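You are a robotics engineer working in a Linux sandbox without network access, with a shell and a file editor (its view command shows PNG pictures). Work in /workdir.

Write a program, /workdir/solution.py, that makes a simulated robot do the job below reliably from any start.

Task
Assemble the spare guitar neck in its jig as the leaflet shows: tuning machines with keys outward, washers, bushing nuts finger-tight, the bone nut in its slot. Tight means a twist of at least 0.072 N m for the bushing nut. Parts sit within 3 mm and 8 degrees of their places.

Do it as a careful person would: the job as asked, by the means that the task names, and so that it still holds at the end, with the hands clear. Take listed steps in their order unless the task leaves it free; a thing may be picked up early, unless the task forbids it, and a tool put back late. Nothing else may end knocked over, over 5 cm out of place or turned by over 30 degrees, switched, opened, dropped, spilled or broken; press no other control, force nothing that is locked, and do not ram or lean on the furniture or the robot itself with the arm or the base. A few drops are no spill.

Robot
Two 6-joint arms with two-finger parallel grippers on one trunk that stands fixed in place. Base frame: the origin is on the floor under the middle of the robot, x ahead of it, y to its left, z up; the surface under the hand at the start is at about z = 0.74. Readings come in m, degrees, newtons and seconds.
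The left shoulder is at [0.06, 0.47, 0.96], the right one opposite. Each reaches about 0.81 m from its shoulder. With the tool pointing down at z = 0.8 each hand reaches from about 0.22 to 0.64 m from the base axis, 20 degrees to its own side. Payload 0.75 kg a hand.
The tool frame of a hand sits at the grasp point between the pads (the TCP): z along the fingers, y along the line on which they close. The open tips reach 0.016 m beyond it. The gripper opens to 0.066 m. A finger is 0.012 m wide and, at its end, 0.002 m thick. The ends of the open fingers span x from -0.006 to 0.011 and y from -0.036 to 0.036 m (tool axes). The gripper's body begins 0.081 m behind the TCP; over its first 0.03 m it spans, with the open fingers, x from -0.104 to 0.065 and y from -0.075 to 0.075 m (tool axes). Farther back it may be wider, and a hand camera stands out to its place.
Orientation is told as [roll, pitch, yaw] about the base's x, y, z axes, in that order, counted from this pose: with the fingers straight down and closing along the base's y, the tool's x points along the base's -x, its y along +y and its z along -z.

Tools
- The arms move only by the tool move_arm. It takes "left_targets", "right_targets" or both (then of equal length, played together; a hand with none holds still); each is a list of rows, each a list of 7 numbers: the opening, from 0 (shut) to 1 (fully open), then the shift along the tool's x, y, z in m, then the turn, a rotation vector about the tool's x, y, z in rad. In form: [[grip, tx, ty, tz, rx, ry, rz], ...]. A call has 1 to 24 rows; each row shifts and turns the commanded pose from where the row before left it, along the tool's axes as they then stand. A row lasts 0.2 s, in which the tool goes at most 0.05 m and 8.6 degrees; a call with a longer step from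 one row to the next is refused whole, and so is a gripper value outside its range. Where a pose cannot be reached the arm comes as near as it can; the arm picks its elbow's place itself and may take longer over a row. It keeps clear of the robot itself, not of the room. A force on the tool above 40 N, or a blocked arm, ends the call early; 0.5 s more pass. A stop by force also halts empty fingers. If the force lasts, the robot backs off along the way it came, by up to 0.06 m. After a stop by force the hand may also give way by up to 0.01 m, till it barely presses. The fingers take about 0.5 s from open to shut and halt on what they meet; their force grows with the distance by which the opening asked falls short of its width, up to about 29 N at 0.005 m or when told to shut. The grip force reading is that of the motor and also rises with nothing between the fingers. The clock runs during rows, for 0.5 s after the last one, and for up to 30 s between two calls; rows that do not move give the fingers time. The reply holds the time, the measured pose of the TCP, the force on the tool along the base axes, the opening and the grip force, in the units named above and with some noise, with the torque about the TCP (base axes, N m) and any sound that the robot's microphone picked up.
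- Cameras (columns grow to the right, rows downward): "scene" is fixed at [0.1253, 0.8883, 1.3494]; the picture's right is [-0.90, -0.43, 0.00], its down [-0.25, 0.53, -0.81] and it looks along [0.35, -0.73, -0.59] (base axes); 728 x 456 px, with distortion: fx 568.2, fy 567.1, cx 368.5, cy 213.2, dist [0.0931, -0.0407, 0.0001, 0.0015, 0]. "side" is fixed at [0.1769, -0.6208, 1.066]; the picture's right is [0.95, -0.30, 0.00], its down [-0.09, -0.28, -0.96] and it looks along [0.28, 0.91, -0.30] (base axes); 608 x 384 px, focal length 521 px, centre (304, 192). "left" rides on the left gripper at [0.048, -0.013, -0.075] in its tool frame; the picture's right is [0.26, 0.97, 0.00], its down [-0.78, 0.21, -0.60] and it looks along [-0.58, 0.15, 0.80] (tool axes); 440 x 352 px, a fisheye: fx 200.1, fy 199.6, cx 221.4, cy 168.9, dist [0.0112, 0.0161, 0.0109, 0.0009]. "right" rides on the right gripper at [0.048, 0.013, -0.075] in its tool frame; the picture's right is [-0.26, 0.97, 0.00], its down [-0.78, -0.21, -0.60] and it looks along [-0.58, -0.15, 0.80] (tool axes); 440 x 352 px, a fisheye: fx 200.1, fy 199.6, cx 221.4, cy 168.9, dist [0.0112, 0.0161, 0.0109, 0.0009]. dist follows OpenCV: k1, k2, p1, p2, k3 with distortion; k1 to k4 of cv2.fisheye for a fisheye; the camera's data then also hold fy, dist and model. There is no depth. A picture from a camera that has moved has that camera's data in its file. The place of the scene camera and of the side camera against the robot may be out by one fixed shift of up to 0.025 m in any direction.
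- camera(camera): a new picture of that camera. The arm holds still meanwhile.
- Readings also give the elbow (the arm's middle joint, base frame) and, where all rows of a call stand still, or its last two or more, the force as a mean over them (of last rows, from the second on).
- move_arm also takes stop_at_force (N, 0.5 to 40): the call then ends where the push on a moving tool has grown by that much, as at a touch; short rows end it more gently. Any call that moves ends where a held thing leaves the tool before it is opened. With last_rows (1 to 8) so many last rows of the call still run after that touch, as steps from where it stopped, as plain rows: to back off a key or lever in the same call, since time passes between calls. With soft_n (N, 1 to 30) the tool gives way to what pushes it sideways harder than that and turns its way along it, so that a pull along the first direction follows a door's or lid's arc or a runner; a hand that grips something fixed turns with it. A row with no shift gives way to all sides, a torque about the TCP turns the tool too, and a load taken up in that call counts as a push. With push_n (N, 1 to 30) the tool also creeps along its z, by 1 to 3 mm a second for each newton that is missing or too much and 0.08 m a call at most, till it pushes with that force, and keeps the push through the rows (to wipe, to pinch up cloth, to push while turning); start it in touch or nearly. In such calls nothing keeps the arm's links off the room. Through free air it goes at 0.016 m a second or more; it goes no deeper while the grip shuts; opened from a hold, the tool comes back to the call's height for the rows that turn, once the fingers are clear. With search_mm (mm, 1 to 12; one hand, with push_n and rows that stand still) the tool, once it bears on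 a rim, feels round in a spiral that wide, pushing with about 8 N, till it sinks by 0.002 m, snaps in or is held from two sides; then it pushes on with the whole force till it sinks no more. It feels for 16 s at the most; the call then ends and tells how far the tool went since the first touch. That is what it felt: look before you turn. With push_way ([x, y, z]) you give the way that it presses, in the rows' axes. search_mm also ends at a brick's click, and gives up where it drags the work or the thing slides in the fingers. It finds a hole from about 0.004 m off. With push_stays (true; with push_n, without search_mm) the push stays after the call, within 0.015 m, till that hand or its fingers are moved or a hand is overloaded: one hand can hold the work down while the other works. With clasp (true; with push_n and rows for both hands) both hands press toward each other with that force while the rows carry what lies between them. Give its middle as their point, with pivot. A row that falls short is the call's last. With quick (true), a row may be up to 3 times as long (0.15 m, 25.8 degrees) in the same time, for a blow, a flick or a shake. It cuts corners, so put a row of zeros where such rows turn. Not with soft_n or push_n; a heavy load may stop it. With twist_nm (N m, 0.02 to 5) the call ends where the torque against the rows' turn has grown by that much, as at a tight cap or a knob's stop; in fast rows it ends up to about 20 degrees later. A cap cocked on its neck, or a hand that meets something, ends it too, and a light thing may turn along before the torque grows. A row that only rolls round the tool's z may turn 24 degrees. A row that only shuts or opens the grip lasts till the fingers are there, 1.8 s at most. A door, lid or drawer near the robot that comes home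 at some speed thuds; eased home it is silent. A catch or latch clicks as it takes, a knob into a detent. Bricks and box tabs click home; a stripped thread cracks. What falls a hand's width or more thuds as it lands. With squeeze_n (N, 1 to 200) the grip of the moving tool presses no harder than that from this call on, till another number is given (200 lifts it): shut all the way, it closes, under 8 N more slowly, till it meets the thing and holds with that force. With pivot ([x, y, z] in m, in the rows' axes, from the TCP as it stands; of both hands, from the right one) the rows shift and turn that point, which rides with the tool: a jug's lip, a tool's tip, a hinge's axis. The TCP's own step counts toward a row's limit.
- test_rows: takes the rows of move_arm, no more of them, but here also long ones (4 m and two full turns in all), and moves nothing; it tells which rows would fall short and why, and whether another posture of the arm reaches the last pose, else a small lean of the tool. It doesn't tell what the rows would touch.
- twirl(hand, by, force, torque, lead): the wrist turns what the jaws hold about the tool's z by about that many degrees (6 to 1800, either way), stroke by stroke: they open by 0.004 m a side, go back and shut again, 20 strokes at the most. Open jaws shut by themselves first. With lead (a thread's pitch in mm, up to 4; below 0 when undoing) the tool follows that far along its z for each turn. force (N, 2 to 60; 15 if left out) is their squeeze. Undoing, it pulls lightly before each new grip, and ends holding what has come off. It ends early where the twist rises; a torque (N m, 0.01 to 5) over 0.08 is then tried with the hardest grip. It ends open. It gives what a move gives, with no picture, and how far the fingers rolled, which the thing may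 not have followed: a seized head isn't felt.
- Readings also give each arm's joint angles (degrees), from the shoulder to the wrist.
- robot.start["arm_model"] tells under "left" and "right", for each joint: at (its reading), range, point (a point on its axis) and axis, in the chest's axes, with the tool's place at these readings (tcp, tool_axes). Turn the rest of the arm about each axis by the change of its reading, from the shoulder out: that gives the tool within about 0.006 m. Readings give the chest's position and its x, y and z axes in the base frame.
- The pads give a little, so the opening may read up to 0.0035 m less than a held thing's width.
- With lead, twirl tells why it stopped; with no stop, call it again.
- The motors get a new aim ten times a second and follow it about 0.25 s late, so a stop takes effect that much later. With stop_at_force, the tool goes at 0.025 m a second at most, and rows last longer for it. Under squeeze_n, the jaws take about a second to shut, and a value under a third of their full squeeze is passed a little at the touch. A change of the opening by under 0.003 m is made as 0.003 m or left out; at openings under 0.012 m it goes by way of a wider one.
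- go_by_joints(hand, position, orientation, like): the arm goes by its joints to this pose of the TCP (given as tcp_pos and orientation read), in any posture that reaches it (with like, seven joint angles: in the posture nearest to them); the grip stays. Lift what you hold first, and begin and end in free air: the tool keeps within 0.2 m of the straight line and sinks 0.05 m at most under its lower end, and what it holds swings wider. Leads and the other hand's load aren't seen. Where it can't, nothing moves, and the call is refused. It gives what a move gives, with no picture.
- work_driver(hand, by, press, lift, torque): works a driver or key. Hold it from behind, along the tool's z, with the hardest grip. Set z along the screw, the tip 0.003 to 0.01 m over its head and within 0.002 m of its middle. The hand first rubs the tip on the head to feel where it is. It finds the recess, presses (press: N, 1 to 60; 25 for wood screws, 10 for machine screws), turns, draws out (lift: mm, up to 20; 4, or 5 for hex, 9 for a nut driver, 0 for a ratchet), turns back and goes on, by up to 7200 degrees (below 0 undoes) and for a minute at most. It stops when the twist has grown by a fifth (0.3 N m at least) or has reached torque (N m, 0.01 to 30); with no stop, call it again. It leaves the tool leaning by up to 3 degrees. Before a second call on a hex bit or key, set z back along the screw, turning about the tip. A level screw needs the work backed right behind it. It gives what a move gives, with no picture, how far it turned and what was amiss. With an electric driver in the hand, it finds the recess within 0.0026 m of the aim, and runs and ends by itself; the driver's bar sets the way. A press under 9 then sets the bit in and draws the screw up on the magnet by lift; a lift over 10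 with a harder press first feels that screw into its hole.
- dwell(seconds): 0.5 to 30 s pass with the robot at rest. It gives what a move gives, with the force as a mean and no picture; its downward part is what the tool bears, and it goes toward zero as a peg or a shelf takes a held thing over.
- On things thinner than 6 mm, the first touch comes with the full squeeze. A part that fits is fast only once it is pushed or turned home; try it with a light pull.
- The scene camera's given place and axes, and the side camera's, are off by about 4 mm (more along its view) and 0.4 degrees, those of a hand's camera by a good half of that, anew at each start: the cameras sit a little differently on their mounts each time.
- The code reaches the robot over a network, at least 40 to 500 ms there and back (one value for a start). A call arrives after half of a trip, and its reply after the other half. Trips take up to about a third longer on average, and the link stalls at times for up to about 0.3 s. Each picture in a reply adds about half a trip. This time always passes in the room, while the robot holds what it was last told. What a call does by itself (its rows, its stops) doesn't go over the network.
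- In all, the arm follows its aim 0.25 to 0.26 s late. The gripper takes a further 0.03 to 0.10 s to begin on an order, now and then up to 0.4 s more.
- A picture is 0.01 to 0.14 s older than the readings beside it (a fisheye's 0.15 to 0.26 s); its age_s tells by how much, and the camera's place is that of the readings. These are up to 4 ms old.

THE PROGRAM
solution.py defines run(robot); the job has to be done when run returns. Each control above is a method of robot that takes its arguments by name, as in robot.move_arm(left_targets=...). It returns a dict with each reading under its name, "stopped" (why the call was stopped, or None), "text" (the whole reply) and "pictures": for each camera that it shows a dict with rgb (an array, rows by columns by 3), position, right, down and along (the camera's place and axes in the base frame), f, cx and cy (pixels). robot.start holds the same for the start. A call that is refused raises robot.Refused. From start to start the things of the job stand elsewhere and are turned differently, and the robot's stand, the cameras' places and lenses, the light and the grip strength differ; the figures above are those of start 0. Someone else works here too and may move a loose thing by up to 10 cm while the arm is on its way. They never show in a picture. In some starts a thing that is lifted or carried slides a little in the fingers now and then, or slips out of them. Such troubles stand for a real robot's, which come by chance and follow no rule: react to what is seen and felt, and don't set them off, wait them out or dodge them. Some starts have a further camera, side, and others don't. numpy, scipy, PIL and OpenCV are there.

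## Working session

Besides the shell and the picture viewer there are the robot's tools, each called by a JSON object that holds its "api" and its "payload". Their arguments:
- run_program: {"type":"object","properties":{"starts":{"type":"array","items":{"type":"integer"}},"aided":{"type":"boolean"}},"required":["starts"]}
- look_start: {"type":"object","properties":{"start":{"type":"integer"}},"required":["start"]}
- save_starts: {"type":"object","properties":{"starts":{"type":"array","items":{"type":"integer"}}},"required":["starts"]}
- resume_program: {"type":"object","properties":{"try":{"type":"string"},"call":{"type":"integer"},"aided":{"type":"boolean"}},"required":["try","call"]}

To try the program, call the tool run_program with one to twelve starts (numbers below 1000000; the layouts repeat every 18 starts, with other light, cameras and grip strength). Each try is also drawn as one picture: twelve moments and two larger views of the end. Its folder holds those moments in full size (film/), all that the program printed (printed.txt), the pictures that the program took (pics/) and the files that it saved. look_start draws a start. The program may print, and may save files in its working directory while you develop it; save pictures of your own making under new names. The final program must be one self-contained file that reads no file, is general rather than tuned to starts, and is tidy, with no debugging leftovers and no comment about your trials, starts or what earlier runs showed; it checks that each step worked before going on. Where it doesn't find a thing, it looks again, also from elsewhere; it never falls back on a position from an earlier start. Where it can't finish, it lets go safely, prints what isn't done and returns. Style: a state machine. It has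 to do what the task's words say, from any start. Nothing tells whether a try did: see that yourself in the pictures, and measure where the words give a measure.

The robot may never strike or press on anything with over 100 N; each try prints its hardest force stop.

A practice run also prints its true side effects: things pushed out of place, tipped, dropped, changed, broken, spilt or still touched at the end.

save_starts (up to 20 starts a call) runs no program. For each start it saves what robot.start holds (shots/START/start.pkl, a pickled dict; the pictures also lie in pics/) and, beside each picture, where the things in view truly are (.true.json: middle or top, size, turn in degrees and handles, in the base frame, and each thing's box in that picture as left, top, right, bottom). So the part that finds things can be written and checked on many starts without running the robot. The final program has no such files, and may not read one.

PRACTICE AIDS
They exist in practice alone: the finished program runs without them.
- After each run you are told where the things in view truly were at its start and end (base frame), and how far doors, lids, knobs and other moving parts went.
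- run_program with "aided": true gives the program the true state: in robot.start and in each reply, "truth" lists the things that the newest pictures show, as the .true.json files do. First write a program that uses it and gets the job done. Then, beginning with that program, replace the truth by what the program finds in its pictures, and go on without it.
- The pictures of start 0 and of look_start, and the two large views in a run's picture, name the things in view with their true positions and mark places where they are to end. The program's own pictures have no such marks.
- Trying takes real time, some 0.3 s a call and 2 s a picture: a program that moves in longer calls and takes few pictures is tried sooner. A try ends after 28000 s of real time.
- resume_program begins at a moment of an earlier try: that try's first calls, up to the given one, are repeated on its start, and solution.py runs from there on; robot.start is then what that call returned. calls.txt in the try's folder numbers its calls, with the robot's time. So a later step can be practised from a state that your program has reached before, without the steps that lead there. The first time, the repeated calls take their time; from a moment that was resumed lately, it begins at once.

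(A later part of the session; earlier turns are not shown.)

```bash
cd /workdir && cat src/d_arm.py
```

```text
# ---------------------------------------------------------------- moving an arm

SAFE_HEIGHT, APPROACH = 80.0, 15.0
SHORTEST_REACH, LONGEST_REACH = 140.0, 597.0
GAZE = np.array([-0.2, 0.0, 0.98])
ROW_SHIFT, ROW_TURN = 42.0, np.radians(7.8)


class Friction:
    """How far each joint comes to rest from its command, by its load and the way it last went; learnt as it goes."""

    def __init__(self):
        self.terms = np.radians([(0, 0, -0.28, 0), (0, 0.14, -0.28, -0.058), (0, 0.14, -0.3, -0.058),
                                 (0, 0.7, -0.2, 0), (0, 0.7, -0.22, 0), (0, 0.7, -0.35, 0)])
        spreads = np.radians([(0.1, 0, 0.1, 0)] + [(0.2, 0.02, 0.15, 0.015)] * 2 + [(0.1, 0.3, 0.1, 0.1)] * 3)
        self.covariance = np.array([np.diag(spread ** 2) for spread in spreads])

    @staticmethod
    def _features(torques, ways):
        return np.c_[np.ones(6), torques, ways, ways * np.abs(torques)]

    def lag(self, torques, ways):
        return (self.terms * self._features(torques, ways)).sum(1)

    def learn(self, torques, ways, lag, moved):
        surprise = np.clip(lag - self.lag(torques, ways), -0.006, 0.006)
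        for joint, features in enumerate(self._features(torques, ways)):
            if moved[joint]:
                covariance = self.covariance[joint] + np.diag(np.radians([0.02, 0, 0.01, 0]) ** 2)
                gain = covariance @ features / (features @ covariance @ features + np.radians(0.08) ** 2)
                self.terms[joint] += gain * surprise[joint]
                self.covariance[joint] = covariance - np.outer(gain, features @ covariance)


class Arm:
    """One arm, moved by the true pose of its tool in the world.

    While it has a load, held is that load's pose in the hand and width what the fingers read when they took it.
    """

    SLACK = np.radians([0.02, 0.02, 0.04, 0.12, 0.1, 0.2])
    RAMP = np.radians([0.3, 0.3, 0.5, 0.6, 0.6, 1.0])

    def __init__(self, robot, side, calibration):
        self.robot, self.side, self.calibration = robot, side, calibration
        self.friction, self.ways = Friction(), np.zeros(6)
        self.command, self.grip = read_pose(robot.start, side), 1.0
        self.load, self.held, self.width, self.calls = None, np.eye(4), 0.0, 0
        self._note(robot.start)

    def _note(self, reply):
        self.reply = reply
        self.aimed = self.joints = backward(self.side, read_pose(reply, self.side))
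        self.opening = 1000 * reply[self.side + '_gripper_width']

    @property
    def pose(self):
        return self.calibration.tool(self.side, self.joints)

    @property
    def load_pose(self):
        return self.pose @ self.held

    def reads(self, widths):
        return widths[0] < self.opening < widths[1]

    def seize(self, load, held):
        self.load, self.held, self.width = load, held, self.opening

    def holds(self):
        return self.load is not None and abs(self.opening - self.width) < 2.5

    def reaches(self, pose):
        if self.stretch(pose) > LONGEST_REACH:
            return False
        corners = carry(self.calibration.to_base(self.side) @ pose, HAND_CORNERS) - shoulder(self.side)
        in_stand = (corners @ (1, 0, 0.6) < 43) & (corners[:, 2] < -92)
        if in_stand.any() or norm(corners[:, :2]).min() < SHORTEST_REACH:
            return False
        joints = self.calibration.joints(self.side, pose, exact=False)
        return bool((joints > JOINT_RANGE[:, 0]).all() and (joints < JOINT_RANGE[:, 1]).all())

    def stretch(self, pose):
        """Distance from the shoulder to the wrist."""
        return norm(pose[:3, 3] - HAND_LENGTH * pose[:3, 2] - self.calibration.shoulder(self.side))

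    def bearing(self, point):
        """Direction from the shoulder to a point, seen from above."""
        way = np.asarray(point)[:2] - self.calibration.shoulder(self.side)[:2]
        return np.degrees(np.arctan2(way[1], way[0]))

    def least_lean(self, poses_for):
        """The smallest lean of the tool with which it reaches all the poses that poses_for gives for that lean."""
        return next((lean for lean in range(0, 46, 2) if all(map(self.reaches, poses_for(lean)))), np.inf)

    def within_reach(self, pose):
        """The pose, drawn toward the shoulder as far as the arm's length asks."""
        excess = max(self.stretch(pose) - LONGEST_REACH, 0.0)
        way = pose[:3, 3] - HAND_LENGTH * pose[:3, 2] - self.calibration.shoulder(self.side)
        return shift(*-1.05 * excess * way[:2] / norm(way[:2])) @ pose

    def rows_to(self, commands, opening=None):
        """Rows that take the command through these joint angles, split where a step is too long."""
        self.grip = self.grip if opening is None else opening / FULL_OPENING
        rows = []
        for joints in commands:
            start, goal = backward(self.side, self.command), forward(self.side, joints)
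            step = step_between(self.command, goal)
            count = int(max(norm(step[:3]) / ROW_SHIFT, norm(step[3:]) / ROW_TURN)) + 1
            for index in range(1, count + 1):
                pose = goal if index == count else forward(self.side, start + (joints - start) * index / count)
                step = step_between(np.eye(4), inverse(self.command) @ pose)
                rows.append([self.grip, *map(float, step[:3] / 1000), *map(float, step[3:])])
                self.command = pose
        return rows

    def still(self, count):
        return [[self.grip, 0.0, 0.0, 0.0, 0.0, 0.0, 0.0]] * count

    def send(self, rows, **options):
        for first in range(0, len(rows), 24):
            self.calls += 1
            self._note(self.robot.move_arm(**{self.side + '_targets': rows[first:first + 24]}, **options))
            if self.reply['stopped']:
                reason = self.reply['stopped']
                self.stay()
                raise Stopped(reason)

    def stay(self):
        """Command the arm to remain where it is, without pressing on anything."""
        self.ways = np.zeros(6)
        lag = self.friction.lag(self.calibration.torques(self.side, self.joints), self.ways)
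        try:
            self.anchor(forward(self.side, self.joints - lag))
        except self.robot.Refused:
            self.command = read_pose(self.reply, self.side)

    def anchor(self, command):
        """Give the robot the command in absolute terms, so that both sides agree on it."""
        angles = Rotation.from_matrix(command[:3, :3] @ DOWN[:3, :3].T).as_euler('xyz', degrees=True)
        self._note(self.robot.go_by_joints(hand=self.side, position=[float(value) for value in command[:3, 3] / 1000],
                                           orientation=[float(angle) for angle in angles],
                                           like=self.reply[self.side + '_joint angles']))
        self.command, self.calls = command, 0

    def commands_for(self, path, onward=False):
        """Commands under which the joints, with their sag and friction, read as on this path.

        On an onward move, joints that keep their direction also keep the lag that they have.
        """
        held, commands = self.aimed, []
        rest = held - backward(self.side, self.command) - self.friction.lag(self.calibration.torques(self.side, held), self.ways)
        for joints in path:
            change = joints - held
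            steady = (change * self.ways > 0) & (onward | (rest == 0))
            moving = steady | (np.abs(change) > self.SLACK)
            self.ways = np.where(moving, np.sign(change), self.ways)
            held, rest = np.where(moving, joints, held), np.where(moving & ~steady, 0.0, rest)
            commands.append(held - self.friction.lag(self.calibration.torques(self.side, held), self.ways) - rest)
        return commands

    def follow(self, path, opening=None, free=True, pause=1, lead=0, **options):
        """Take the joints along a path, lead rows after the fingers. A move through free air teaches the friction."""
        before, rows = self.joints, self.rows_to(self.commands_for(path), opening)
        self.send(self.still(lead) + rows + self.still(pause), **options)
        if free:
            self._learn(before)
        else:
            self.aimed = path[-1]

    def _learn(self, before):
        self.friction.learn(self.calibration.torques(self.side, self.joints), self.ways,
                            self.joints - backward(self.side, self.command),
                            (self.joints - before) * self.ways > 3 * self.SLACK)

    def line(self, start, end, pace=30.0):
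        """Joint angles along a straight line between two poses, pace mm apart at the most."""
        step = step_between(start, end)
        count = int(max(norm(step[:3]) / pace, norm(step[3:]) / np.radians(pace / 4.5))) + 1
        return [self.calibration.joints(self.side, self.within_reach(nudge(start, step * index / count)))
                for index in range(1, count + 1)]

    def eased(self, path):
        """The path with a slow end, which makes the joints come to rest alike each time."""
        change = path[-1] - (path[-2] if len(path) > 1 else self.aimed)
        ramp = np.clip(change, -self.RAMP, self.RAMP)
        return path[:-1] + [path[-1] - ramp * share for share in (1, 2 / 3, 1 / 3, 0)]

    def slide(self, pose, opening=None, pace=30.0):
        self.follow(self.eased(self.line(self.calibration.tool(self.side, self.aimed), pose, pace)), opening)

    def work(self, poses, opening=None, pace=4.0, **options):
        """Aim the tool along poses while it touches something; the soft joints press by what it falls short."""
        starts = [self.calibration.tool(self.side, self.aimed)] + poses[:-1]
        path = [joints for start, end in zip(starts, poses) for joints in self.line(start, end, pace)]
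        self.follow(path, opening, False, **options)

    def sink(self, pose, pace=2.0):
        """Go on slowly, straight down from a landing."""
        path = self.line(shift(z=(self.pose - pose)[2, 3]) @ pose, pose, pace)
        self.send(self.rows_to(self.commands_for(path, onward=True)) + self.still(1))

    def standoff(self, pose, height=APPROACH, point=TIP):
        """A pose above this one, turned about a point of the tool so that every joint has to move on the way down.

        Joints that have just moved some way come to rest most alike.
        """
        centre = carry(pose, point)
        axis = carry(turn(Z, self.bearing(centre)), (1, -1, 1))
        return shift(*centre + height * Z) @ turn(axis, 0.2 * height) @ shift(*-centre) @ pose

    def glide(self, pose, free=True):
        """A short move, which the robot makes in one smooth sweep."""
        before, commands = self.joints, self.commands_for([self.calibration.joints(self.side, pose)])
        try:
            self.anchor(forward(self.side, commands[0]))
            self.send(self.still(1))
        except self.robot.Refused:
            self.send(self.rows_to(commands) + self.still(1))
        if free:
            self._learn(before)

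    def approach(self, pose, point=TIP):
        """Come to rest just above a pose, with every joint already on its way there."""
        if self.stretch(pose) > LONGEST_REACH + 6:
            raise Trouble(f'the {self.side} arm does not reach that far')
        first = self.standoff(pose, APPROACH, point)
        if norm(step_between(self.pose, first) * [1, 1, 1, 200, 200, 200]) > 5:
            self.glide(first)
        self.glide(self.standoff(pose, APPROACH / 2, point))

    def land(self, pose, tolerance=0.7, press=0.0, tries=4):
        """Come down on a pose from above, anew till the readings put the fingertips within tolerance.

        With press, the tool aims that much deeper, so as to be sure to touch what lies there.
        """
        aim = shift(z=-press) @ pose
        for attempt in range(tries):
            self.approach(aim)
            self.glide(aim, free=False)
            miss = carry(self.pose, TIP) - carry(pose, TIP)
            if norm([miss[0], miss[1], 0.5 * (miss[2] - np.clip(miss[2], -press, 0))]) < tolerance * (1 + attempt / 4):
                break
            aim = shift(*-0.4 * np.clip(miss, -2, 2) * [1, 1, not press and miss[2] < 2]) @ aim
        return miss

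    def bulk(self, pose):
        """Points on the outside of the hand and its load."""
        points = hand_points(self.side, round(self.opening))[0]
        return carry(pose, points if self.load is None else np.r_[points, carry(self.held, self.load.corners)])

    def aloft(self, pose):
        """The pose, raised till the hand and its load pass over everything on the table."""
        return self.within_reach(shift(z=max(SAFE_HEIGHT - self.bulk(pose)[:, 2].min(), 0.0)) @ pose)

    def sweep(self, start, end, pace):
        """Poses through which the tool passes when each joint turns evenly from one pose to another."""
        first, last = (self.calibration.joints(self.side, pose) for pose in (start, end))
        count = int(max(norm(end[:3, 3] - start[:3, 3]) / pace, np.abs(last - first).max() / np.radians(pace / 5))) + 1
        return [self.calibration.tool(self.side, joints) for joints in np.linspace(first, last, count + 1)]

    def pass_through(self, poses, heights, goal, opening, pace):
        """Go straight up or down to the first height, over these poses at their heights, and straight on to a goal."""
        if self.calls > 12 and abs(heights[0] - self.pose[2, 3]) < 1:
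            self.anchor(self.command)
        poses = [self.within_reach(shift(z=height - pose[2, 3]) @ pose) for pose, height in zip(poses, heights)]
        path = self.line(self.pose, poses[0], pace) if abs(heights[0] - self.pose[2, 3]) > 1 else []
        path += [self.calibration.joints(self.side, pose) for pose in poses[1:]]
        if abs(heights[-1] - goal[2, 3]) > 1:
            path += self.line(poses[-1], goal, 0.6 * pace)
        self.follow(self.eased(path), opening)

    def travel(self, goal, opening=None, pace=36.0):
        """Go up, across at a safe height and down to a pose."""
        start, end = self.aloft(self.pose), self.aloft(goal)
        poses = self.sweep(start, end, pace)
        heights = np.maximum([self.aloft(pose)[2, 3] for pose in poses], np.linspace(start[2, 3], end[2, 3], len(poses)))
        self.pass_through(poses, heights, goal, opening, pace)

    def bear(self, mass):
        """From now on the hand carries this mass in kg."""
        self.calibration.loads[self.side] = mass
        self.ways = np.zeros(6)

    def gazing(self, point, distance, yaw, lean):
        """The pose of a leaning tool from which its camera sees a point between the fingers."""
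        tool = pointing(yaw, lean)
        return shift(*point - carry(tool, self.calibration.mount(self.side)[:3, 3] + distance * GAZE)) @ tool

    def vantage(self, point, distance, yaw):
        """A pose from which the camera sees a point as steeply and as near that yaw as it can."""
        turned = wrap(self.bearing(point) - yaw)
        for _, share, lean in sorted((abs(lean + 8) + 0.4 * abs(share * turned), share, lean)
                                     for share in (0, 0.5, 1) for lean in range(-24, 49, 4)):
            pose = self.gazing(point, distance, yaw + share * turned, lean)
            if self.reaches(pose) and self.aloft(pose)[2, 3] < pose[2, 3] + 15:
                return self.aloft(pose)
        return None

    def watch(self, point, distance, yaw, opening=FULL_OPENING):
        """Take the camera to see a point; tells whether it could."""
        pose = self.vantage(np.asarray(point, float), distance, yaw)
        if pose is not None:
            self.travel(pose, opening)
        return pose is not None

    def set_opening(self, opening, **options):
        self.grip = opening / FULL_OPENING
        self.send(self.still(3), **options)

    def picture(self):
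        picture = Picture(self.robot.camera(camera=self.side)['pictures'][self.side])
        picture.side, picture.joints, picture.opening = self.side, self.joints, self.opening
        picture.pose = self.calibration.camera(self.side, self.joints)
        hide_fingers(picture, self.pose, self.opening)
        return picture
```

```bash
cd /workdir && sed -n 110,292p src/b_kit.py; sed -n 1,22p src/c_hand.py
```

```text
    return Body([Prism(rectangle(-33, 33, 60, 87), 0, REST_TOP, 'felt'),
                 Prism(rectangle(-33, 33, 510, 540), 0, REST_TOP, 'felt'),
                 Prism(rectangle(-21, 21, 85, 515), 0, 6, 'plank')])


def clearance(points, room, bodies, floor=-np.inf):
    """How much more room than they need the points have, up to 10 mm, from what of the bodies rises above a floor."""
    least, middle, margin = 10.0, points.mean(0), 10 + np.max(room)
    radius = norm(points - middle).max() + margin
    for body in bodies:
        if norm(body.pose[:3, 3] - middle) < radius + body.radius:
            local, up = carry(inverse(body.pose), points), body.pose[2]
            near = ((body.highs > local.min(0) - margin) & (body.lows < local.max(0) + margin)).all(1)
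            near &= np.maximum(body.lows * up[:3], body.highs * up[:3]).sum(1) + up[3] > floor
            for prism in itertools.compress(body.solids, near):
                least = min(least, (prism.distance(local) - room).min())
    return least


def trace(bodies, eye, rays):
    """Number of the face that each ray meets (0 for the table), its colour and its distance."""
    distance = np.where(rays[:, 2] < -1e-3, eye[2] / np.maximum(-rays[:, 2], 1e-3), np.inf)
    face, colour = np.zeros(len(rays), int), np.tile(COLOURS['table'], (len(rays), 1))
    numbers = {}
    for body in bodies:
        local_eye, local_rays = carry(inverse(body.pose), eye), rays @ body.pose[:3, :3]
        for prism in body.prisms:
            numbers[prism] = number = 32 * (len(numbers) + 1)
            if prism.host is None:
                entries, exits = prism.crossing(local_eye, local_rays)
                near = entries.max(0)
                met = (near < exits.min(0)) & (near > 0) & (near < distance)
                entry = entries[:, met].argmax(0)
                distance[met], face[met] = near[met], number + entry
                colour[met] = COLOURS[prism.material] - 0.45 * (entry[:, None] > 0)
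            else:
                over = np.flatnonzero(face == numbers[prism.host])
                entries, exits = prism.crossing(local_eye, local_rays[over])
                met = (entries.max(0) < exits.min(0)) & (entries.argmax(0) == 0)
                way_out = exits[:, met].argmin(0)
                face[over[met]] = number + way_out
                colour[over[met]] = COLOURS[prism.material] - 0.2 - 0.6 * (way_out[:, None] > 1)
    return face, colour, distance


def visible_edges(picture, bodies, spacing=5.0, room=3.0):
    """Points on the bodies' edges that the picture should show well, with the colours on either side."""
    points = np.concatenate([carry(body.pose, body.points) for body in bodies])
    ways = np.concatenate([body.ways @ body.pose[:3, :3].T for body in bodies])
    owner = np.concatenate([np.full(len(body.points), index) for index, body in enumerate(bodies)])
    pixels = picture.project(points)
    along = picture.project(points + ways) - pixels
    length = norm(along) + 1e-9
    chosen = np.diff(np.floor(np.cumsum(np.minimum(length, spacing)) / spacing), prepend=-1) > 0
    chosen &= picture.shows(pixels, 5)
    points, owner, pixels = points[chosen], owner[chosen], pixels[chosen]
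    normals = along[chosen, ::-1] / length[chosen, None] * [-1, 1]
    across = np.array([-room, -room / 2, -0.15, 0.15, room / 2, room])
    rays = picture.rays(pixels[:, None] + across[:, None] * normals[:, None]).reshape(-1, 3)
    face, colour, distance = trace(bodies, picture.eye, rays)
    face, colour, distance = face.reshape(-1, 6), colour.reshape(-1, 6, 3), distance.reshape(-1, 6)
    good = (face[:, :3] == face[:, 2:3]).all(1) & (face[:, 3:] == face[:, 3:4]).all(1) & (face[:, 2] != face[:, 3])
    good &= np.abs(colour[:, 1] - colour[:, 4]).max(1) > 0.1
    good &= np.abs(distance[:, 2:4].min(1) - norm(points - picture.eye)) < 5
    return points[good], owner[good], pixels[good], normals[good], colour[good, 1], colour[good, 4]


def match_edges(picture, pixels, normals, before, after, reach):
    """How far along its normal each edge is found, and how much that is to be trusted."""
    across = np.arange(-reach - 3, reach + 3.01, 0.5)
    line = pixels[:, None] + across[:, None] * normals[:, None]
    sideways = 1.5 * (normals[:, ::-1] * [1, -1])[:, None]
    profile = (picture.read(line - sideways) + picture.read(line) + picture.read(line + sideways)) / 3
    logs = picture.balance(profile)

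    def mean(values, offsets):
        return sum(values[:, 6 + offset:len(across) - 6 + offset] for offset in offsets) / len(offsets)

    first, second = mean(logs, (-5, -4, -3)), mean(logs, (3, 4, 5))
    likeness = np.exp(-0.25 * (colour_distance(first, before[:, None]) + colour_distance(second, after[:, None])))
    change = (after - before)[:, None]
    likeness *= np.clip(((second - first) * change).sum(2) / (change ** 2).sum(2) / 0.6, 0, 1)
    way = np.exp(after) - np.exp(before)
    slope = ((mean(profile, (1, 2)) - mean(profile, (-2, -1))) * (way / norm(way)[:, None])[:, None]).sum(2)
    inner, places = slope[:, 1:-1], across[7:-7]
    peaks = (inner > slope[:, :-2]) & (inner >= slope[:, 2:]) & (inner > 4)
    score = peaks * likeness[:, 1:-1] * np.sqrt(np.maximum(inner, 0)) * np.exp(-0.5 * (places / (0.8 * reach)) ** 2)
    best, rows = score.argmax(1) + 1, np.arange(len(pixels))
    trust = np.minimum(1, 2 * likeness[rows, best]) * np.clip(slope[rows, best] / 25, 0.1, 1)
    trust *= (score.max(1) > 0) & (likeness[rows, best] > 0.12)
    return across[6] + 0.5 * summit(slope, best), trust


def align(picture, bodies, covariance):
    """Move the camera and the bodies, whose steps have this covariance, till their edges lie on the picture's.

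    Returns the steps, the information that the picture gave on them and the share of each body's edges that fit.
    """
    starts = [picture.pose] + [body.pose for body in bodies]
    prior = np.linalg.inv(covariance + 1e-12 * np.eye(len(covariance)))
    steps, reach, rounds = np.zeros(len(prior)), None, 0
    while rounds < 2:
        points, owner, pixels, normals, before, after = visible_edges(picture, bodies)
        if len(points) < 12:
            return steps, 0 * prior, [(0, 0)] * len(bodies)
        slope = picture.gradient(points, normals)
        jacobian = np.hstack([-slope, -np.cross(points - picture.eye, slope)]
                             + [np.c_[slope, np.cross(points - body.pose[:3, 3], slope)] * (owner == index)[:, None]
                                for index, body in enumerate(bodies)])
        spread = np.percentile(np.sqrt(((jacobian @ covariance) * jacobian).sum(1)), 90)
        reach = np.clip(round(3 * spread), 3, 30) if reach is None else max(round(0.6 * reach), 3)
        rounds += reach == 3
        found, trust = match_edges(picture, pixels, normals, before, after, reach)
        change = np.zeros(len(prior))
        for scale in np.geomspace(reach, max(0.5, reach / 6), 8):
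            weights = trust / (1 + ((found - jacobian @ change) / scale) ** 2) ** 2 / scale ** 2
            information = jacobian.T @ (jacobian * weights[:, None])
            change = np.linalg.solve(information + prior, jacobian.T @ (weights * found) - prior @ steps)
        steps = steps + change
        for index, thing in enumerate([picture] + bodies):
            thing.pose = nudge(starts[index], steps[6 * index:6 * index + 6])
    fits = (trust > 0) & (np.abs(found - jacobian @ change) < 0.8)
    return steps, information, [(fits[owner == index].sum(), (owner == index).sum()) for index in range(len(bodies))]


def likeness_map(pictures, points, material):
    """How much the pictures show a material's colour at these points."""
    sums, weights = 0.3 * 0.02, 0.02
    for picture in pictures:
        pixels = picture.project(points)
        weight = picture.view_of(points) if picture.fisheye else picture.shows(pixels)
        sums = sums + weight * np.exp(-0.25 * colour_distance(picture.balance(picture.read(pixels)), COLOURS[material]))
        weights = weights + weight
    return (sums / weights).astype(np.float32)


def table_grid(area, cell):
    return np.stack(np.meshgrid(np.arange(area[0], area[1], cell), np.arange(area[2], area[3], cell), [0.0],
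                                indexing='ij'), -1)[:, :, 0]


def search_body(pictures, body, level, area, yaws, taken=(), cell=4.0):
    """Slide and turn the colours of a body's top faces over the pictures, past the places that other bodies take.

    Returns the score and the pose of the best place.
    """
    grid = table_grid(area, cell)
    solids = sorted((prism for prism in body.prisms if prism.host is None and prism.edges), key=lambda prism: prism.top)
    free = surface(grid, taken) == 0
    layers = [likeness_map(pictures, grid, 'table')]
    layers += [likeness_map(pictures, grid + (level + prism.top) * Z, prism.material) * free for prism in solids]
    corners = np.concatenate([prism.upper for prism in solids])
    middle = (corners.min(0) + corners.max(0)) / 2 * [1, 1, 0]

    def best_place(yaw):
        pose = turn(Z, yaw) @ shift(*-middle)
        half = np.ceil(np.abs(carry(pose, corners)[:, :2]).max(0) / cell).astype(int) + 4
        labels = np.zeros(2 * half + 1, np.uint8)
        for index, prism in enumerate(solids):
            outline = np.rint(16 * (carry(pose, prism.upper)[:, :2] / cell + half)[:, ::-1]).astype(np.int32)
            cv2.fillConvexPoly(labels, outline, index + 1, shift=4)
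        masks = [(labels == 0) & (cv2.dilate(labels, np.ones((7, 7))) > 0)]
        masks += [labels == index + 1 for index in range(len(solids))]
        shares, score = np.sqrt([mask.sum() for mask in masks]), 1.0
        for layer, mask, share in zip(layers, masks, shares):
            mean = cv2.filter2D(layer, -1, mask.astype(np.float32) / max(share ** 2, 1), borderType=cv2.BORDER_CONSTANT)
            score = score * (np.maximum(mean, 0) + 0.02) ** (share / shares.sum())
        return float(score.max()), shift(*grid[np.unravel_index(score.argmax(), score.shape)] + level * Z) @ pose

    rough = max(map(best_place, yaws), key=lambda entry: entry[0])
    return max(map(best_place, heading(rough[1]) + np.arange(-3, 3.1, 0.5)), key=lambda entry: entry[0])


def surface(points, bodies):
    """Height of the bodies' tops, or of the table, under these points."""
    heights = np.zeros(np.shape(points)[:-1])
    for body in bodies:
        local = carry(inverse(body.pose), points)
        for prism in body.solids:
            if prism.material:
                inside = (local @ prism.normals[2:].T - prism.levels[2:]).max(-1) < 0
                heights = np.maximum(heights, inside * (body.pose[2, 3] + prism.top))
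    return heights


# ---------------------------------------------------------------- the arms' and hands' build

SIDES, TABLE_HEIGHT = {'left': -1, 'right': 1}, 740.0
UPPER_ARM, FOREARM, HAND_LENGTH = np.array([60.0, 0.0, 300.0]), 300.0, 199.5
JOINT_RANGE = np.radians([(-170, 170), (-100, 68), (20, 155), (-80, 80), (17, 118), (-164, 164)])
FULL_OPENING = 66.0
TIP_Z, TIP_X = 15.8, (-1.5, 8.3)
TIP, TIP_CORNERS = np.array([np.mean(TIP_X), 0.0, TIP_Z]), [(x, 0.0, TIP_Z) for x in TIP_X]
HAND_CORNERS = np.array([(-104, 0, -81), (65, 0, -81), (0, -75, -81), (0, 75, -81), (0, 0, 0)], float)
DOWN = pointing(0, 0)


def shoulder(side):
    return np.array([60.0, -470.0 * SIDES[side], 960.0])


def links(side, joints):
    """Poses of the six links in the base frame, each with its origin on its joint's axis."""
    angles = np.degrees(joints)
    frames = [shift(*shoulder(side)) @ turn(Z, angles[0])]
```

```bash
cd /workdir && cat src/e_parts.py
```

```text
# ---------------------------------------------------------------- the small parts and how they are seen

class Outline:
    """Edges by which a bright metal part is recognised; either side of an edge may be the darker one.

    No point counts for more than cap, so that one strong edge of something else does not pass for the part.
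    """

    def __init__(self, *solids, cap=np.inf):
        self.solids, self.cap = solids, cap
        self.points, self.ways, self.radii, self.weights = np.zeros((0, 3)), np.zeros((0, 3)), np.zeros(0), np.zeros(0)

    def _add(self, points, ways, radius, weight):
        self.points, self.ways = np.r_[self.points, points], np.r_[self.ways, ways / norm(ways)[:, None]]
        self.radii, self.weights = np.r_[self.radii, [radius] * len(ways)], np.r_[self.weights, [weight] * len(ways)]
        return self

    def rim(self, corners, height, weight=1.0, each=1):
        """A level polygon, with so many points on each side."""
        corners = np.c_[corners, np.full(len(corners), height)]
        sides = np.repeat(np.roll(corners, -1, 0) - corners, each, 0)
        shares = np.tile((np.arange(each) + 1) / (each + 1), len(corners))[:, None]
        return self._add(np.repeat(corners, each, 0) + shares * sides, sides, 0.0, weight)

    def rod(self, start, end, radius, weight=1.0, count=6):
        points, ways = np.linspace(start, end, count), np.tile(np.subtract(end, start), (count, 1))
        return self._add(points, ways, radius, weight)._add(points, ways, -radius, weight)

    def box(self, prism, weight=1.0, each=4):
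        for start, end in zip(prism.lower, prism.upper):
            self._add(np.linspace(start, end, 5)[1:-1], np.tile(end - start, (3, 1)), 0.0, weight)
        return self.rim(prism.outline, prism.bottom, weight, each).rim(prism.outline, prism.top, weight, each)

    def seen_from(self, eye):
        """Points, directions and weights of the edges that show to an eye, given in the part's own frame."""
        sideways = np.cross(self.ways, eye - self.points)
        points = self.points + self.radii[:, None] * sideways / (norm(sideways)[:, None] + 1e-9)
        distances, shown = norm(points - eye), np.ones(len(points), bool)
        for solid in self.solids:
            entries, exits = solid.crossing(eye, (points - eye) / distances[:, None])
            shown &= np.minimum(exits.min(0), distances) - entries.max(0) < 0.8
        return points[shown], self.ways[shown], self.weights[shown]

    def evidence(self, picture, poses):
        """For some poses near the first: the sum of the picture's edges along the outline, the weight seen and that due."""
        points, ways, weights = self.seen_from(carry(inverse(poses[0]), picture.eye))
        pixels, ahead = picture.project(carry(poses[0], [points, points + 0.1 * ways]))
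        shown, sums = picture.shows(pixels), np.zeros(len(poses))
        if shown.any():
            cosine, sine = np.float32((ahead - pixels)[shown].T / (norm(ahead - pixels)[shown] + 1e-9))
            right, both, down = picture.edges(picture.project_all(poses, points[shown])).transpose(2, 0, 1)
            across = np.maximum(right * sine ** 2 - both * (2 * sine * cosine) + down * cosine ** 2, 0)
            lengthwise = np.maximum(right + down - across, 0)
            sums = np.minimum(np.log((np.sqrt(across) + 0.02) / (np.sqrt(lengthwise) + 0.02)), self.cap) @ weights[shown]
        return np.broadcast_arrays(sums, weights[shown].sum(), weights.sum())


class Glint:
    """A polished part that lies on its side mirrors the table and has no clear outline.

    Each of its pieces shows as a busy patch in calm surroundings, with a bright streak along its middle. A piece is a
    rod, given by its ends along the part's x and z and by its radius.
    """

    def __init__(self, *pieces):
        rods = [(np.linspace(start, end, 5), radius) for start, end, radius in pieces]
        self.patches = np.array([line[:, None] + np.outer((-0.8, 0, 0.8), (line[-1] - line[0])[::-1] * [-1, 1])
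                                 * radius / norm(line[-1] - line[0]) for line, radius in rods])
        grid = table_grid((-20, 50, -15, 55), 2.5).reshape(-1, 3)[:, :2]
        apart = norm(grid[:, None] - self.patches.reshape(-1, 2)).min(1)
        self.ring = grid[(apart > 5) & (apart < 7)]

    def evidence(self, picture, poses):
        up = poses[0][2, :3]
        axes = np.array([np.cross(up, Z) * np.sign(up[1]), Z])
        patches, ring = (picture.project_all(poses, points.reshape(-1, 2) @ axes + 1.5 * up)
                         for points in (self.patches, self.ring))
        if not picture.shows(patches[0]).all():
            return np.broadcast_arrays(np.zeros(len(poses)), 0.0, 1.0)
        inside, outside = (np.minimum(np.log(np.sqrt(picture.edges(pixels)[..., ::2].sum(-1)) + 0.03), -1.5)
                           for pixels in (patches, ring[:, picture.shows(ring[0])]))
        light = np.log(picture.read(patches).mean(-1) + 30).reshape(len(poses), -1, 5, 3)
        streak = np.clip(light[..., 1] - light[..., ::2].max(-1), -0.1, 0.3)
        pieces = inside.reshape(len(poses), -1, 15).mean(2) + 2 * streak.mean(2)
        return np.broadcast_arrays(1.1 * np.tanh((pieces.mean(1) + pieces.min(1)) / 2 - outside.mean(1)), 1.0, 1.0)


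def outline_scores(pictures, outline, poses):
    sums, weights, due = np.sum([outline.evidence(picture, poses) for picture in pictures], 0)
    return sums / np.maximum(weights, 0.6 * due / len(pictures))


def fit_outline(pictures, outline, pose, spread, axes=np.eye(4), rounds=7, count=400):
    """The pose at which the outline suits the pictures best, and how well.

    It is sought within about this spread along and about some axes, which are given in the part's frame.
    """
    random = np.random.default_rng(0)
    mean, root = np.zeros(6), np.diag(np.asarray(spread, float))
    for index in range(rounds):
        steps = mean + random.standard_normal((count * (3 if index == 0 else 1), 6)) @ root.T
        steps[0] = mean
        moves = np.tile(np.eye(4), (len(steps), 1, 1))
        moves[:, :3, :3], moves[:, :3, 3] = Rotation.from_rotvec(steps[:, 3:], degrees=True).as_matrix(), steps[:, :3]
        poses = pose @ axes @ moves @ inverse(axes)
        scores = outline_scores(pictures, outline, poses)
        order = np.argsort(0.01 * ((steps / (np.asarray(spread) + 1e-3)) ** 2).sum(1) - scores)
        elite = steps[order[:12]]
        mean = elite[0] if index < 2 else elite.mean(0)
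        root = np.linalg.cholesky(np.cov(elite.T) + 0.12 * root @ root.T + 1e-12 * np.eye(6))
    return poses[order[0]], float(scores[order[0]])


def stadium(half_width, half_length, count=7):
    """Corners of a rectangle whose ends along y are rounded off."""
    angles = np.linspace(0, np.pi, count)
    cap = np.c_[half_width * np.cos(angles), half_length - half_width + half_width * np.sin(angles)]
    return np.r_[cap, -cap]


def grip_at(point, yaw, lean):
    """The tool with the middle of its fingertips at a point."""
    return shift(*point) @ pointing(yaw, lean) @ shift(*-TIP)


def tip_rise(lean):
    """How far the middle of a leaning fingertip lies above its lower corner."""
    return (TIP_X[1] - TIP_X[0]) / 2 * abs(np.sin(np.radians(lean)))


def lean_of(tool):
    """How far a tool whose fingers close level leans forward."""
    return np.degrees(np.arctan2(-tool[2, 0], -tool[2, 2]))


def corner_grip(height, rise, lean):
    """The tool with its fingertips' lower corner at a height, and their edge at most rise higher on the part's axis."""
    half, angle = (TIP_X[1] - TIP_X[0]) / 2, np.radians(lean)
    ahead = max(half * np.cos(angle) - rise / max(abs(np.tan(angle)), 1e-6), 0.0)
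    return grip_at((np.sign(lean) * ahead, 0, height + tip_rise(lean)), 0, lean)


def laid(rotation, centre, height):
    """A posture: a part so turned, with its centre at a height over the origin."""
    return shift(z=height) @ rotation @ shift(*-np.array(centre))


class Part(Body):
    """A small part. Its origin lies in the middle of its underside; TURNS about z leave it as it was.

    It is sought in POSTURES, on the parts board also in those ON_BOARD, and later also in those it may have FALLEN
    into; each comes with the yaws to try. It counts as seen where its OUTLINE scores SURE and its swatch lies within
    SHADES of the table's brightness.

    The fingers come down at OPENING, within AIM of their place and PRESS beyond it, and read GRIP once they hold it.
    Its MAKESHIFTS are grasps that will do only for moving it, and it may DROOP so far if it slides in the fingers. If it
    lies astray, it is pinched at its HANDLE and tipped, to within TIPPING_SLACK of upright.
    """

    COUNT, TURNS, AIM, PRESS, SWIVEL, SURE, DROOP, TIPPING_SLACK = 6, (0,), 0.8, 0.0, 18.0, 0.8, 0.0, 0
    POSTURES, ON_BOARD, FALLEN, MAKESHIFTS = [(np.eye(4), range(1))], [], [], []
    moves = 0

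    def __init__(self, pose):
        super().__init__([], self.SOLIDS)
        self.pose, self.score, self.post, self.done = pose, 0.0, None, False

    @property
    def centre(self):
        return carry(self.pose, self.CENTRE)

    @property
    def outline(self):
        return self.LYING if lying(self.pose) else self.OUTLINE

    def level_axes(self):
        """The world's axes at the part's centre, in its own frame."""
        return inverse(self.pose) @ shift(*self.centre)

    def doubt(self):
        """Spread of a lying part's pose, in mm and degrees along and about the world's axes."""
        return np.array([0.8, 0.8, 0.3, 0, 0, 1.0])

    def turns(self, pose):
        return self.TURNS

    def grip(self, grasp):
        return self.GRIP

    def swatch(self):
        return carry(self.pose, self.SWATCH)

    def settled(self, pose):
        """The pose into which the part falls when it is let go in this one, just over the table."""
        postures = [posture @ turn(Z, angle) for posture, _ in self.POSTURES + self.FALLEN for angle in self.TURNS]
        posture = max(postures, key=lambda posture: posture[2, :3] @ pose[2, :3])
        return upright(*carry(pose, self.CENTRE)[:2], 0, heading(pose @ inverse(posture))) @ posture


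def astray(pose):
    return tilt_of(pose) > 55


def lying(pose):
    return 55 < tilt_of(pose) < 125


class Machine(Part):
    """A tuning machine; its key points along x."""

    NAME, GRIP, OPENING, AIM, HEIGHT = 'tuning machine', (16.5, 21.0), 30.0, 1.2, 41.5
    CENTRE, HANDLE, POST_GRIP, DROOP, TIPPING_SLACK = (0, 0, 5.4), (0, 0, 26), (2.5, 8.5), 22.0, 24
    SOLIDS = [Prism(rectangle(-10, 10, -10, 10), 0, 11), Prism(circle(4, 8), 11, HEIGHT),
              Prism(rectangle(10, 24, -2.5, 2.5), 4, 10), Prism(stadium(7.8, 11.3, 4) + (31, 0), 4, 10)]
    HOUSING, KEY = rectangle(-9.25, 9.25, -9.25, 9.25), stadium(7.2, 11, 9) + (31.1, 0)
    OUTLINE = (Outline(Prism(HOUSING, 0, 10.8), Prism(KEY, 5, 9.1), Prism(circle(2.4), 10.8, HEIGHT))
               .rim(HOUSING, 10.8, each=6).rim(KEY, 9.1).rim(KEY, 5)
               .rod((12, 0, 7.4), (21, 0, 7.4), 1.85, 0.6, 4).rod((0, 0, 19), (0, 0, 37), 2.5, 0.6))
    LYING = Glint(((-8, 5.4), (8, 5.4), 5.4), ((0, 14), (0, 40), 3), ((12, 7), (36, 7), 2.8))
    SURE, SWATCH, SHADES = 0.66, [(31, y, 8) for y in (-5, 0, 5)], (-0.8, 1)
    POSTURES = [(np.eye(4), range(0, 360, 6))]
    FALLEN = [(laid(turn(Y, -2.5) @ turn(X, roll), (0, 0, 5.4), 9.8), range(0, 360, 6)) for roll in (90, -90)]
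    MAKESHIFTS = [grip_at((0, 0, 22), yaw, lean) for yaw in range(0, 360, 30) for lean in range(-24, 37, 12)]

    def grip(self, grasp):
        return self.POST_GRIP if carry(grasp, TIP)[2] > 15 else self.GRIP

    def grasps(self, pose):
        return [grip_at((0, 0, 5.4 + tip_rise(lean)), yaw, lean) for yaw in (0, 180) for lean in range(-32, 41, 4)]


class Washer(Part):
    NAME, GRIP, OPENING, PRESS = 'washer', (12.5, 16.5), 21.0, 2.0
    THICKNESS, CENTRE, TURNS = 1.8, (0, 0, 0.9), range(0, 360, 24)
    SOLIDS = [Prism(circle(8.2), 0, THICKNESS)]
    OUTLINE = LYING = Outline().rim(circle(7.9, 24), THICKNESS).rim(circle(4.6, 16), THICKNESS)
    SWATCH, SHADES = np.c_[circle(6.2, 8), np.full(8, THICKNESS)], (-0.95, 1)
    ON_BOARD = [(shift(z=PEG_SHOULDER - BOARD_TOP), range(1)), (laid(turn(Y, 35), CENTRE, 5.3), range(0, 360, 30))]

    def doubt(self):
        return np.array([0.8, 0.8, 0.6, 3, 3, 3] if tilt_of(self.pose) > 10 else [0.8, 0.8, 0, 0, 0, 0])

    def turns(self, pose):
        """A leaning washer, which slopes down along its x, is taken only by its level diameter."""
        return (0,) if tilt_of(pose) > 10 else self.TURNS

    def grasps(self, pose):
        """Only upright fingers, set down on the surface, catch the rim of a washer that lies flat."""
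        on_peg = abs(pose[2, 3] - PEG_SHOULDER) < 2
        leans = range(12, 45, 4) if tilt_of(pose) > 10 else range(0, 29 if on_peg else 1, 4)
        return [corner_grip(0.0, 0.6, lean) for lean in leans]


class Nut(Part):
    """A bushing nut, standing on its stem; two flats of its head face along y."""

    NAME, GRIP, STEM_GRIP, OPENING = 'bushing nut', (9.0, 12.6), (6.5, 9.0), 18.0
    WIDTH, HEIGHT, STEM, TURNS = 10.4, 12.0, 7.0, range(0, 360, 60)
    CENTRE = HANDLE = (0, 0, 9.75)
    SOLIDS = [Prism(circle(6.5, 6), 0, HEIGHT)]
    OUTLINE = (Outline(Prism(circle(5.95, 6), 7.5, HEIGHT), Prism(circle(3.85, 14), 0, 7.5))
               .rim(circle(5.95, 6), HEIGHT, each=4).rim(circle(3.05, 14), HEIGHT, 2).rim(circle(6.2, 6), 7.5, 0.3, each=4)
               .rim(circle(3.9, 14), 0, 0.7).rim(circle(3.05, 14), 0).rod((0, 0, 1), (0, 0, 6), 3.9, 0.5, 4))
    ON_POST = Outline(Prism(circle(2.5), 0, 22)).rim(circle(5.95, 6), HEIGHT, each=4).rim(circle(3.05, 14), HEIGHT)
    LYING, SHADES = Glint(((0, 1), (0, 6), 3.9), ((0, 8), (0, 11), 5.4)), (-4, -0.55)
    POSTURES = [(np.eye(4), range(0, 60, 15)), (laid(turn(X, 180), CENTRE, 2.25), range(0, 60, 15))]
    FALLEN = [(laid(turn(Y, 90) @ turn(Z, 90), CENTRE, WIDTH / 2), range(0, 360, 15))]
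    MAKESHIFTS = [turn(Z, yaw) @ corner_grip(7.6, 1.0, lean) for yaw in (-20, 0, 20) for lean in range(-32, 41, 8)]

    def doubt(self):
        return np.array([0.8, 0.8, 0, 0, 0, 5.0])

    def swatch(self):
        """The mouth of its bore, if that faces up."""
        mouths = carry(self.pose, [(0, 0, 0), (0, 0, self.HEIGHT)])
        return mouths[mouths[:, 2] > mouths[:, 2].min() + 9]

    def grasps(self, pose):
        return [corner_grip(self.STEM + 0.6, 1.0, lean) for lean in range(0, 41, 4)]


class Bone(Part):
    """The bone nut; it is longest along x."""

    NAME, COUNT, GRIP, OPENING, SWIVEL, HEIGHT = 'bone nut', 1, (38.0, 44.0), 52.0, 0.0, 9.3
    CENTRE = HANDLE = (0, 0, HEIGHT / 2)
    SOLIDS = [Prism(rectangle(-21, 21, -2.5, 2.5), 0, HEIGHT)]
    OUTLINE = Outline(*SOLIDS).rim(SOLIDS[0].outline, HEIGHT, each=8).rim(SOLIDS[0].outline, 0, 0.5, each=8)
    LYING = Outline(*SOLIDS, cap=1.5).box(SOLIDS[0], each=6)
    SWATCH, SHADES = [(x, 0, 8) for x in (-14, 0, 14)], (-0.4, 1)
    POSTURES, ON_BOARD = [], [(shift(z=PEDESTAL - BOARD_TOP), range(-90, 90, 6))]
    FALLEN = [(np.eye(4), range(-90, 90, 6)), (laid(turn(X, 90), CENTRE, 2.5), range(-90, 90, 6))]

    def grasps(self, pose):
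        """By its ends, above what goes into the slot."""
        return [turn(Z, yaw) @ corner_grip(5.0, 0.8, lean) for yaw in (90, -90) for lean in range(0, 41, 4)]


KINDS = (Machine, Bone, Washer, Nut)
```

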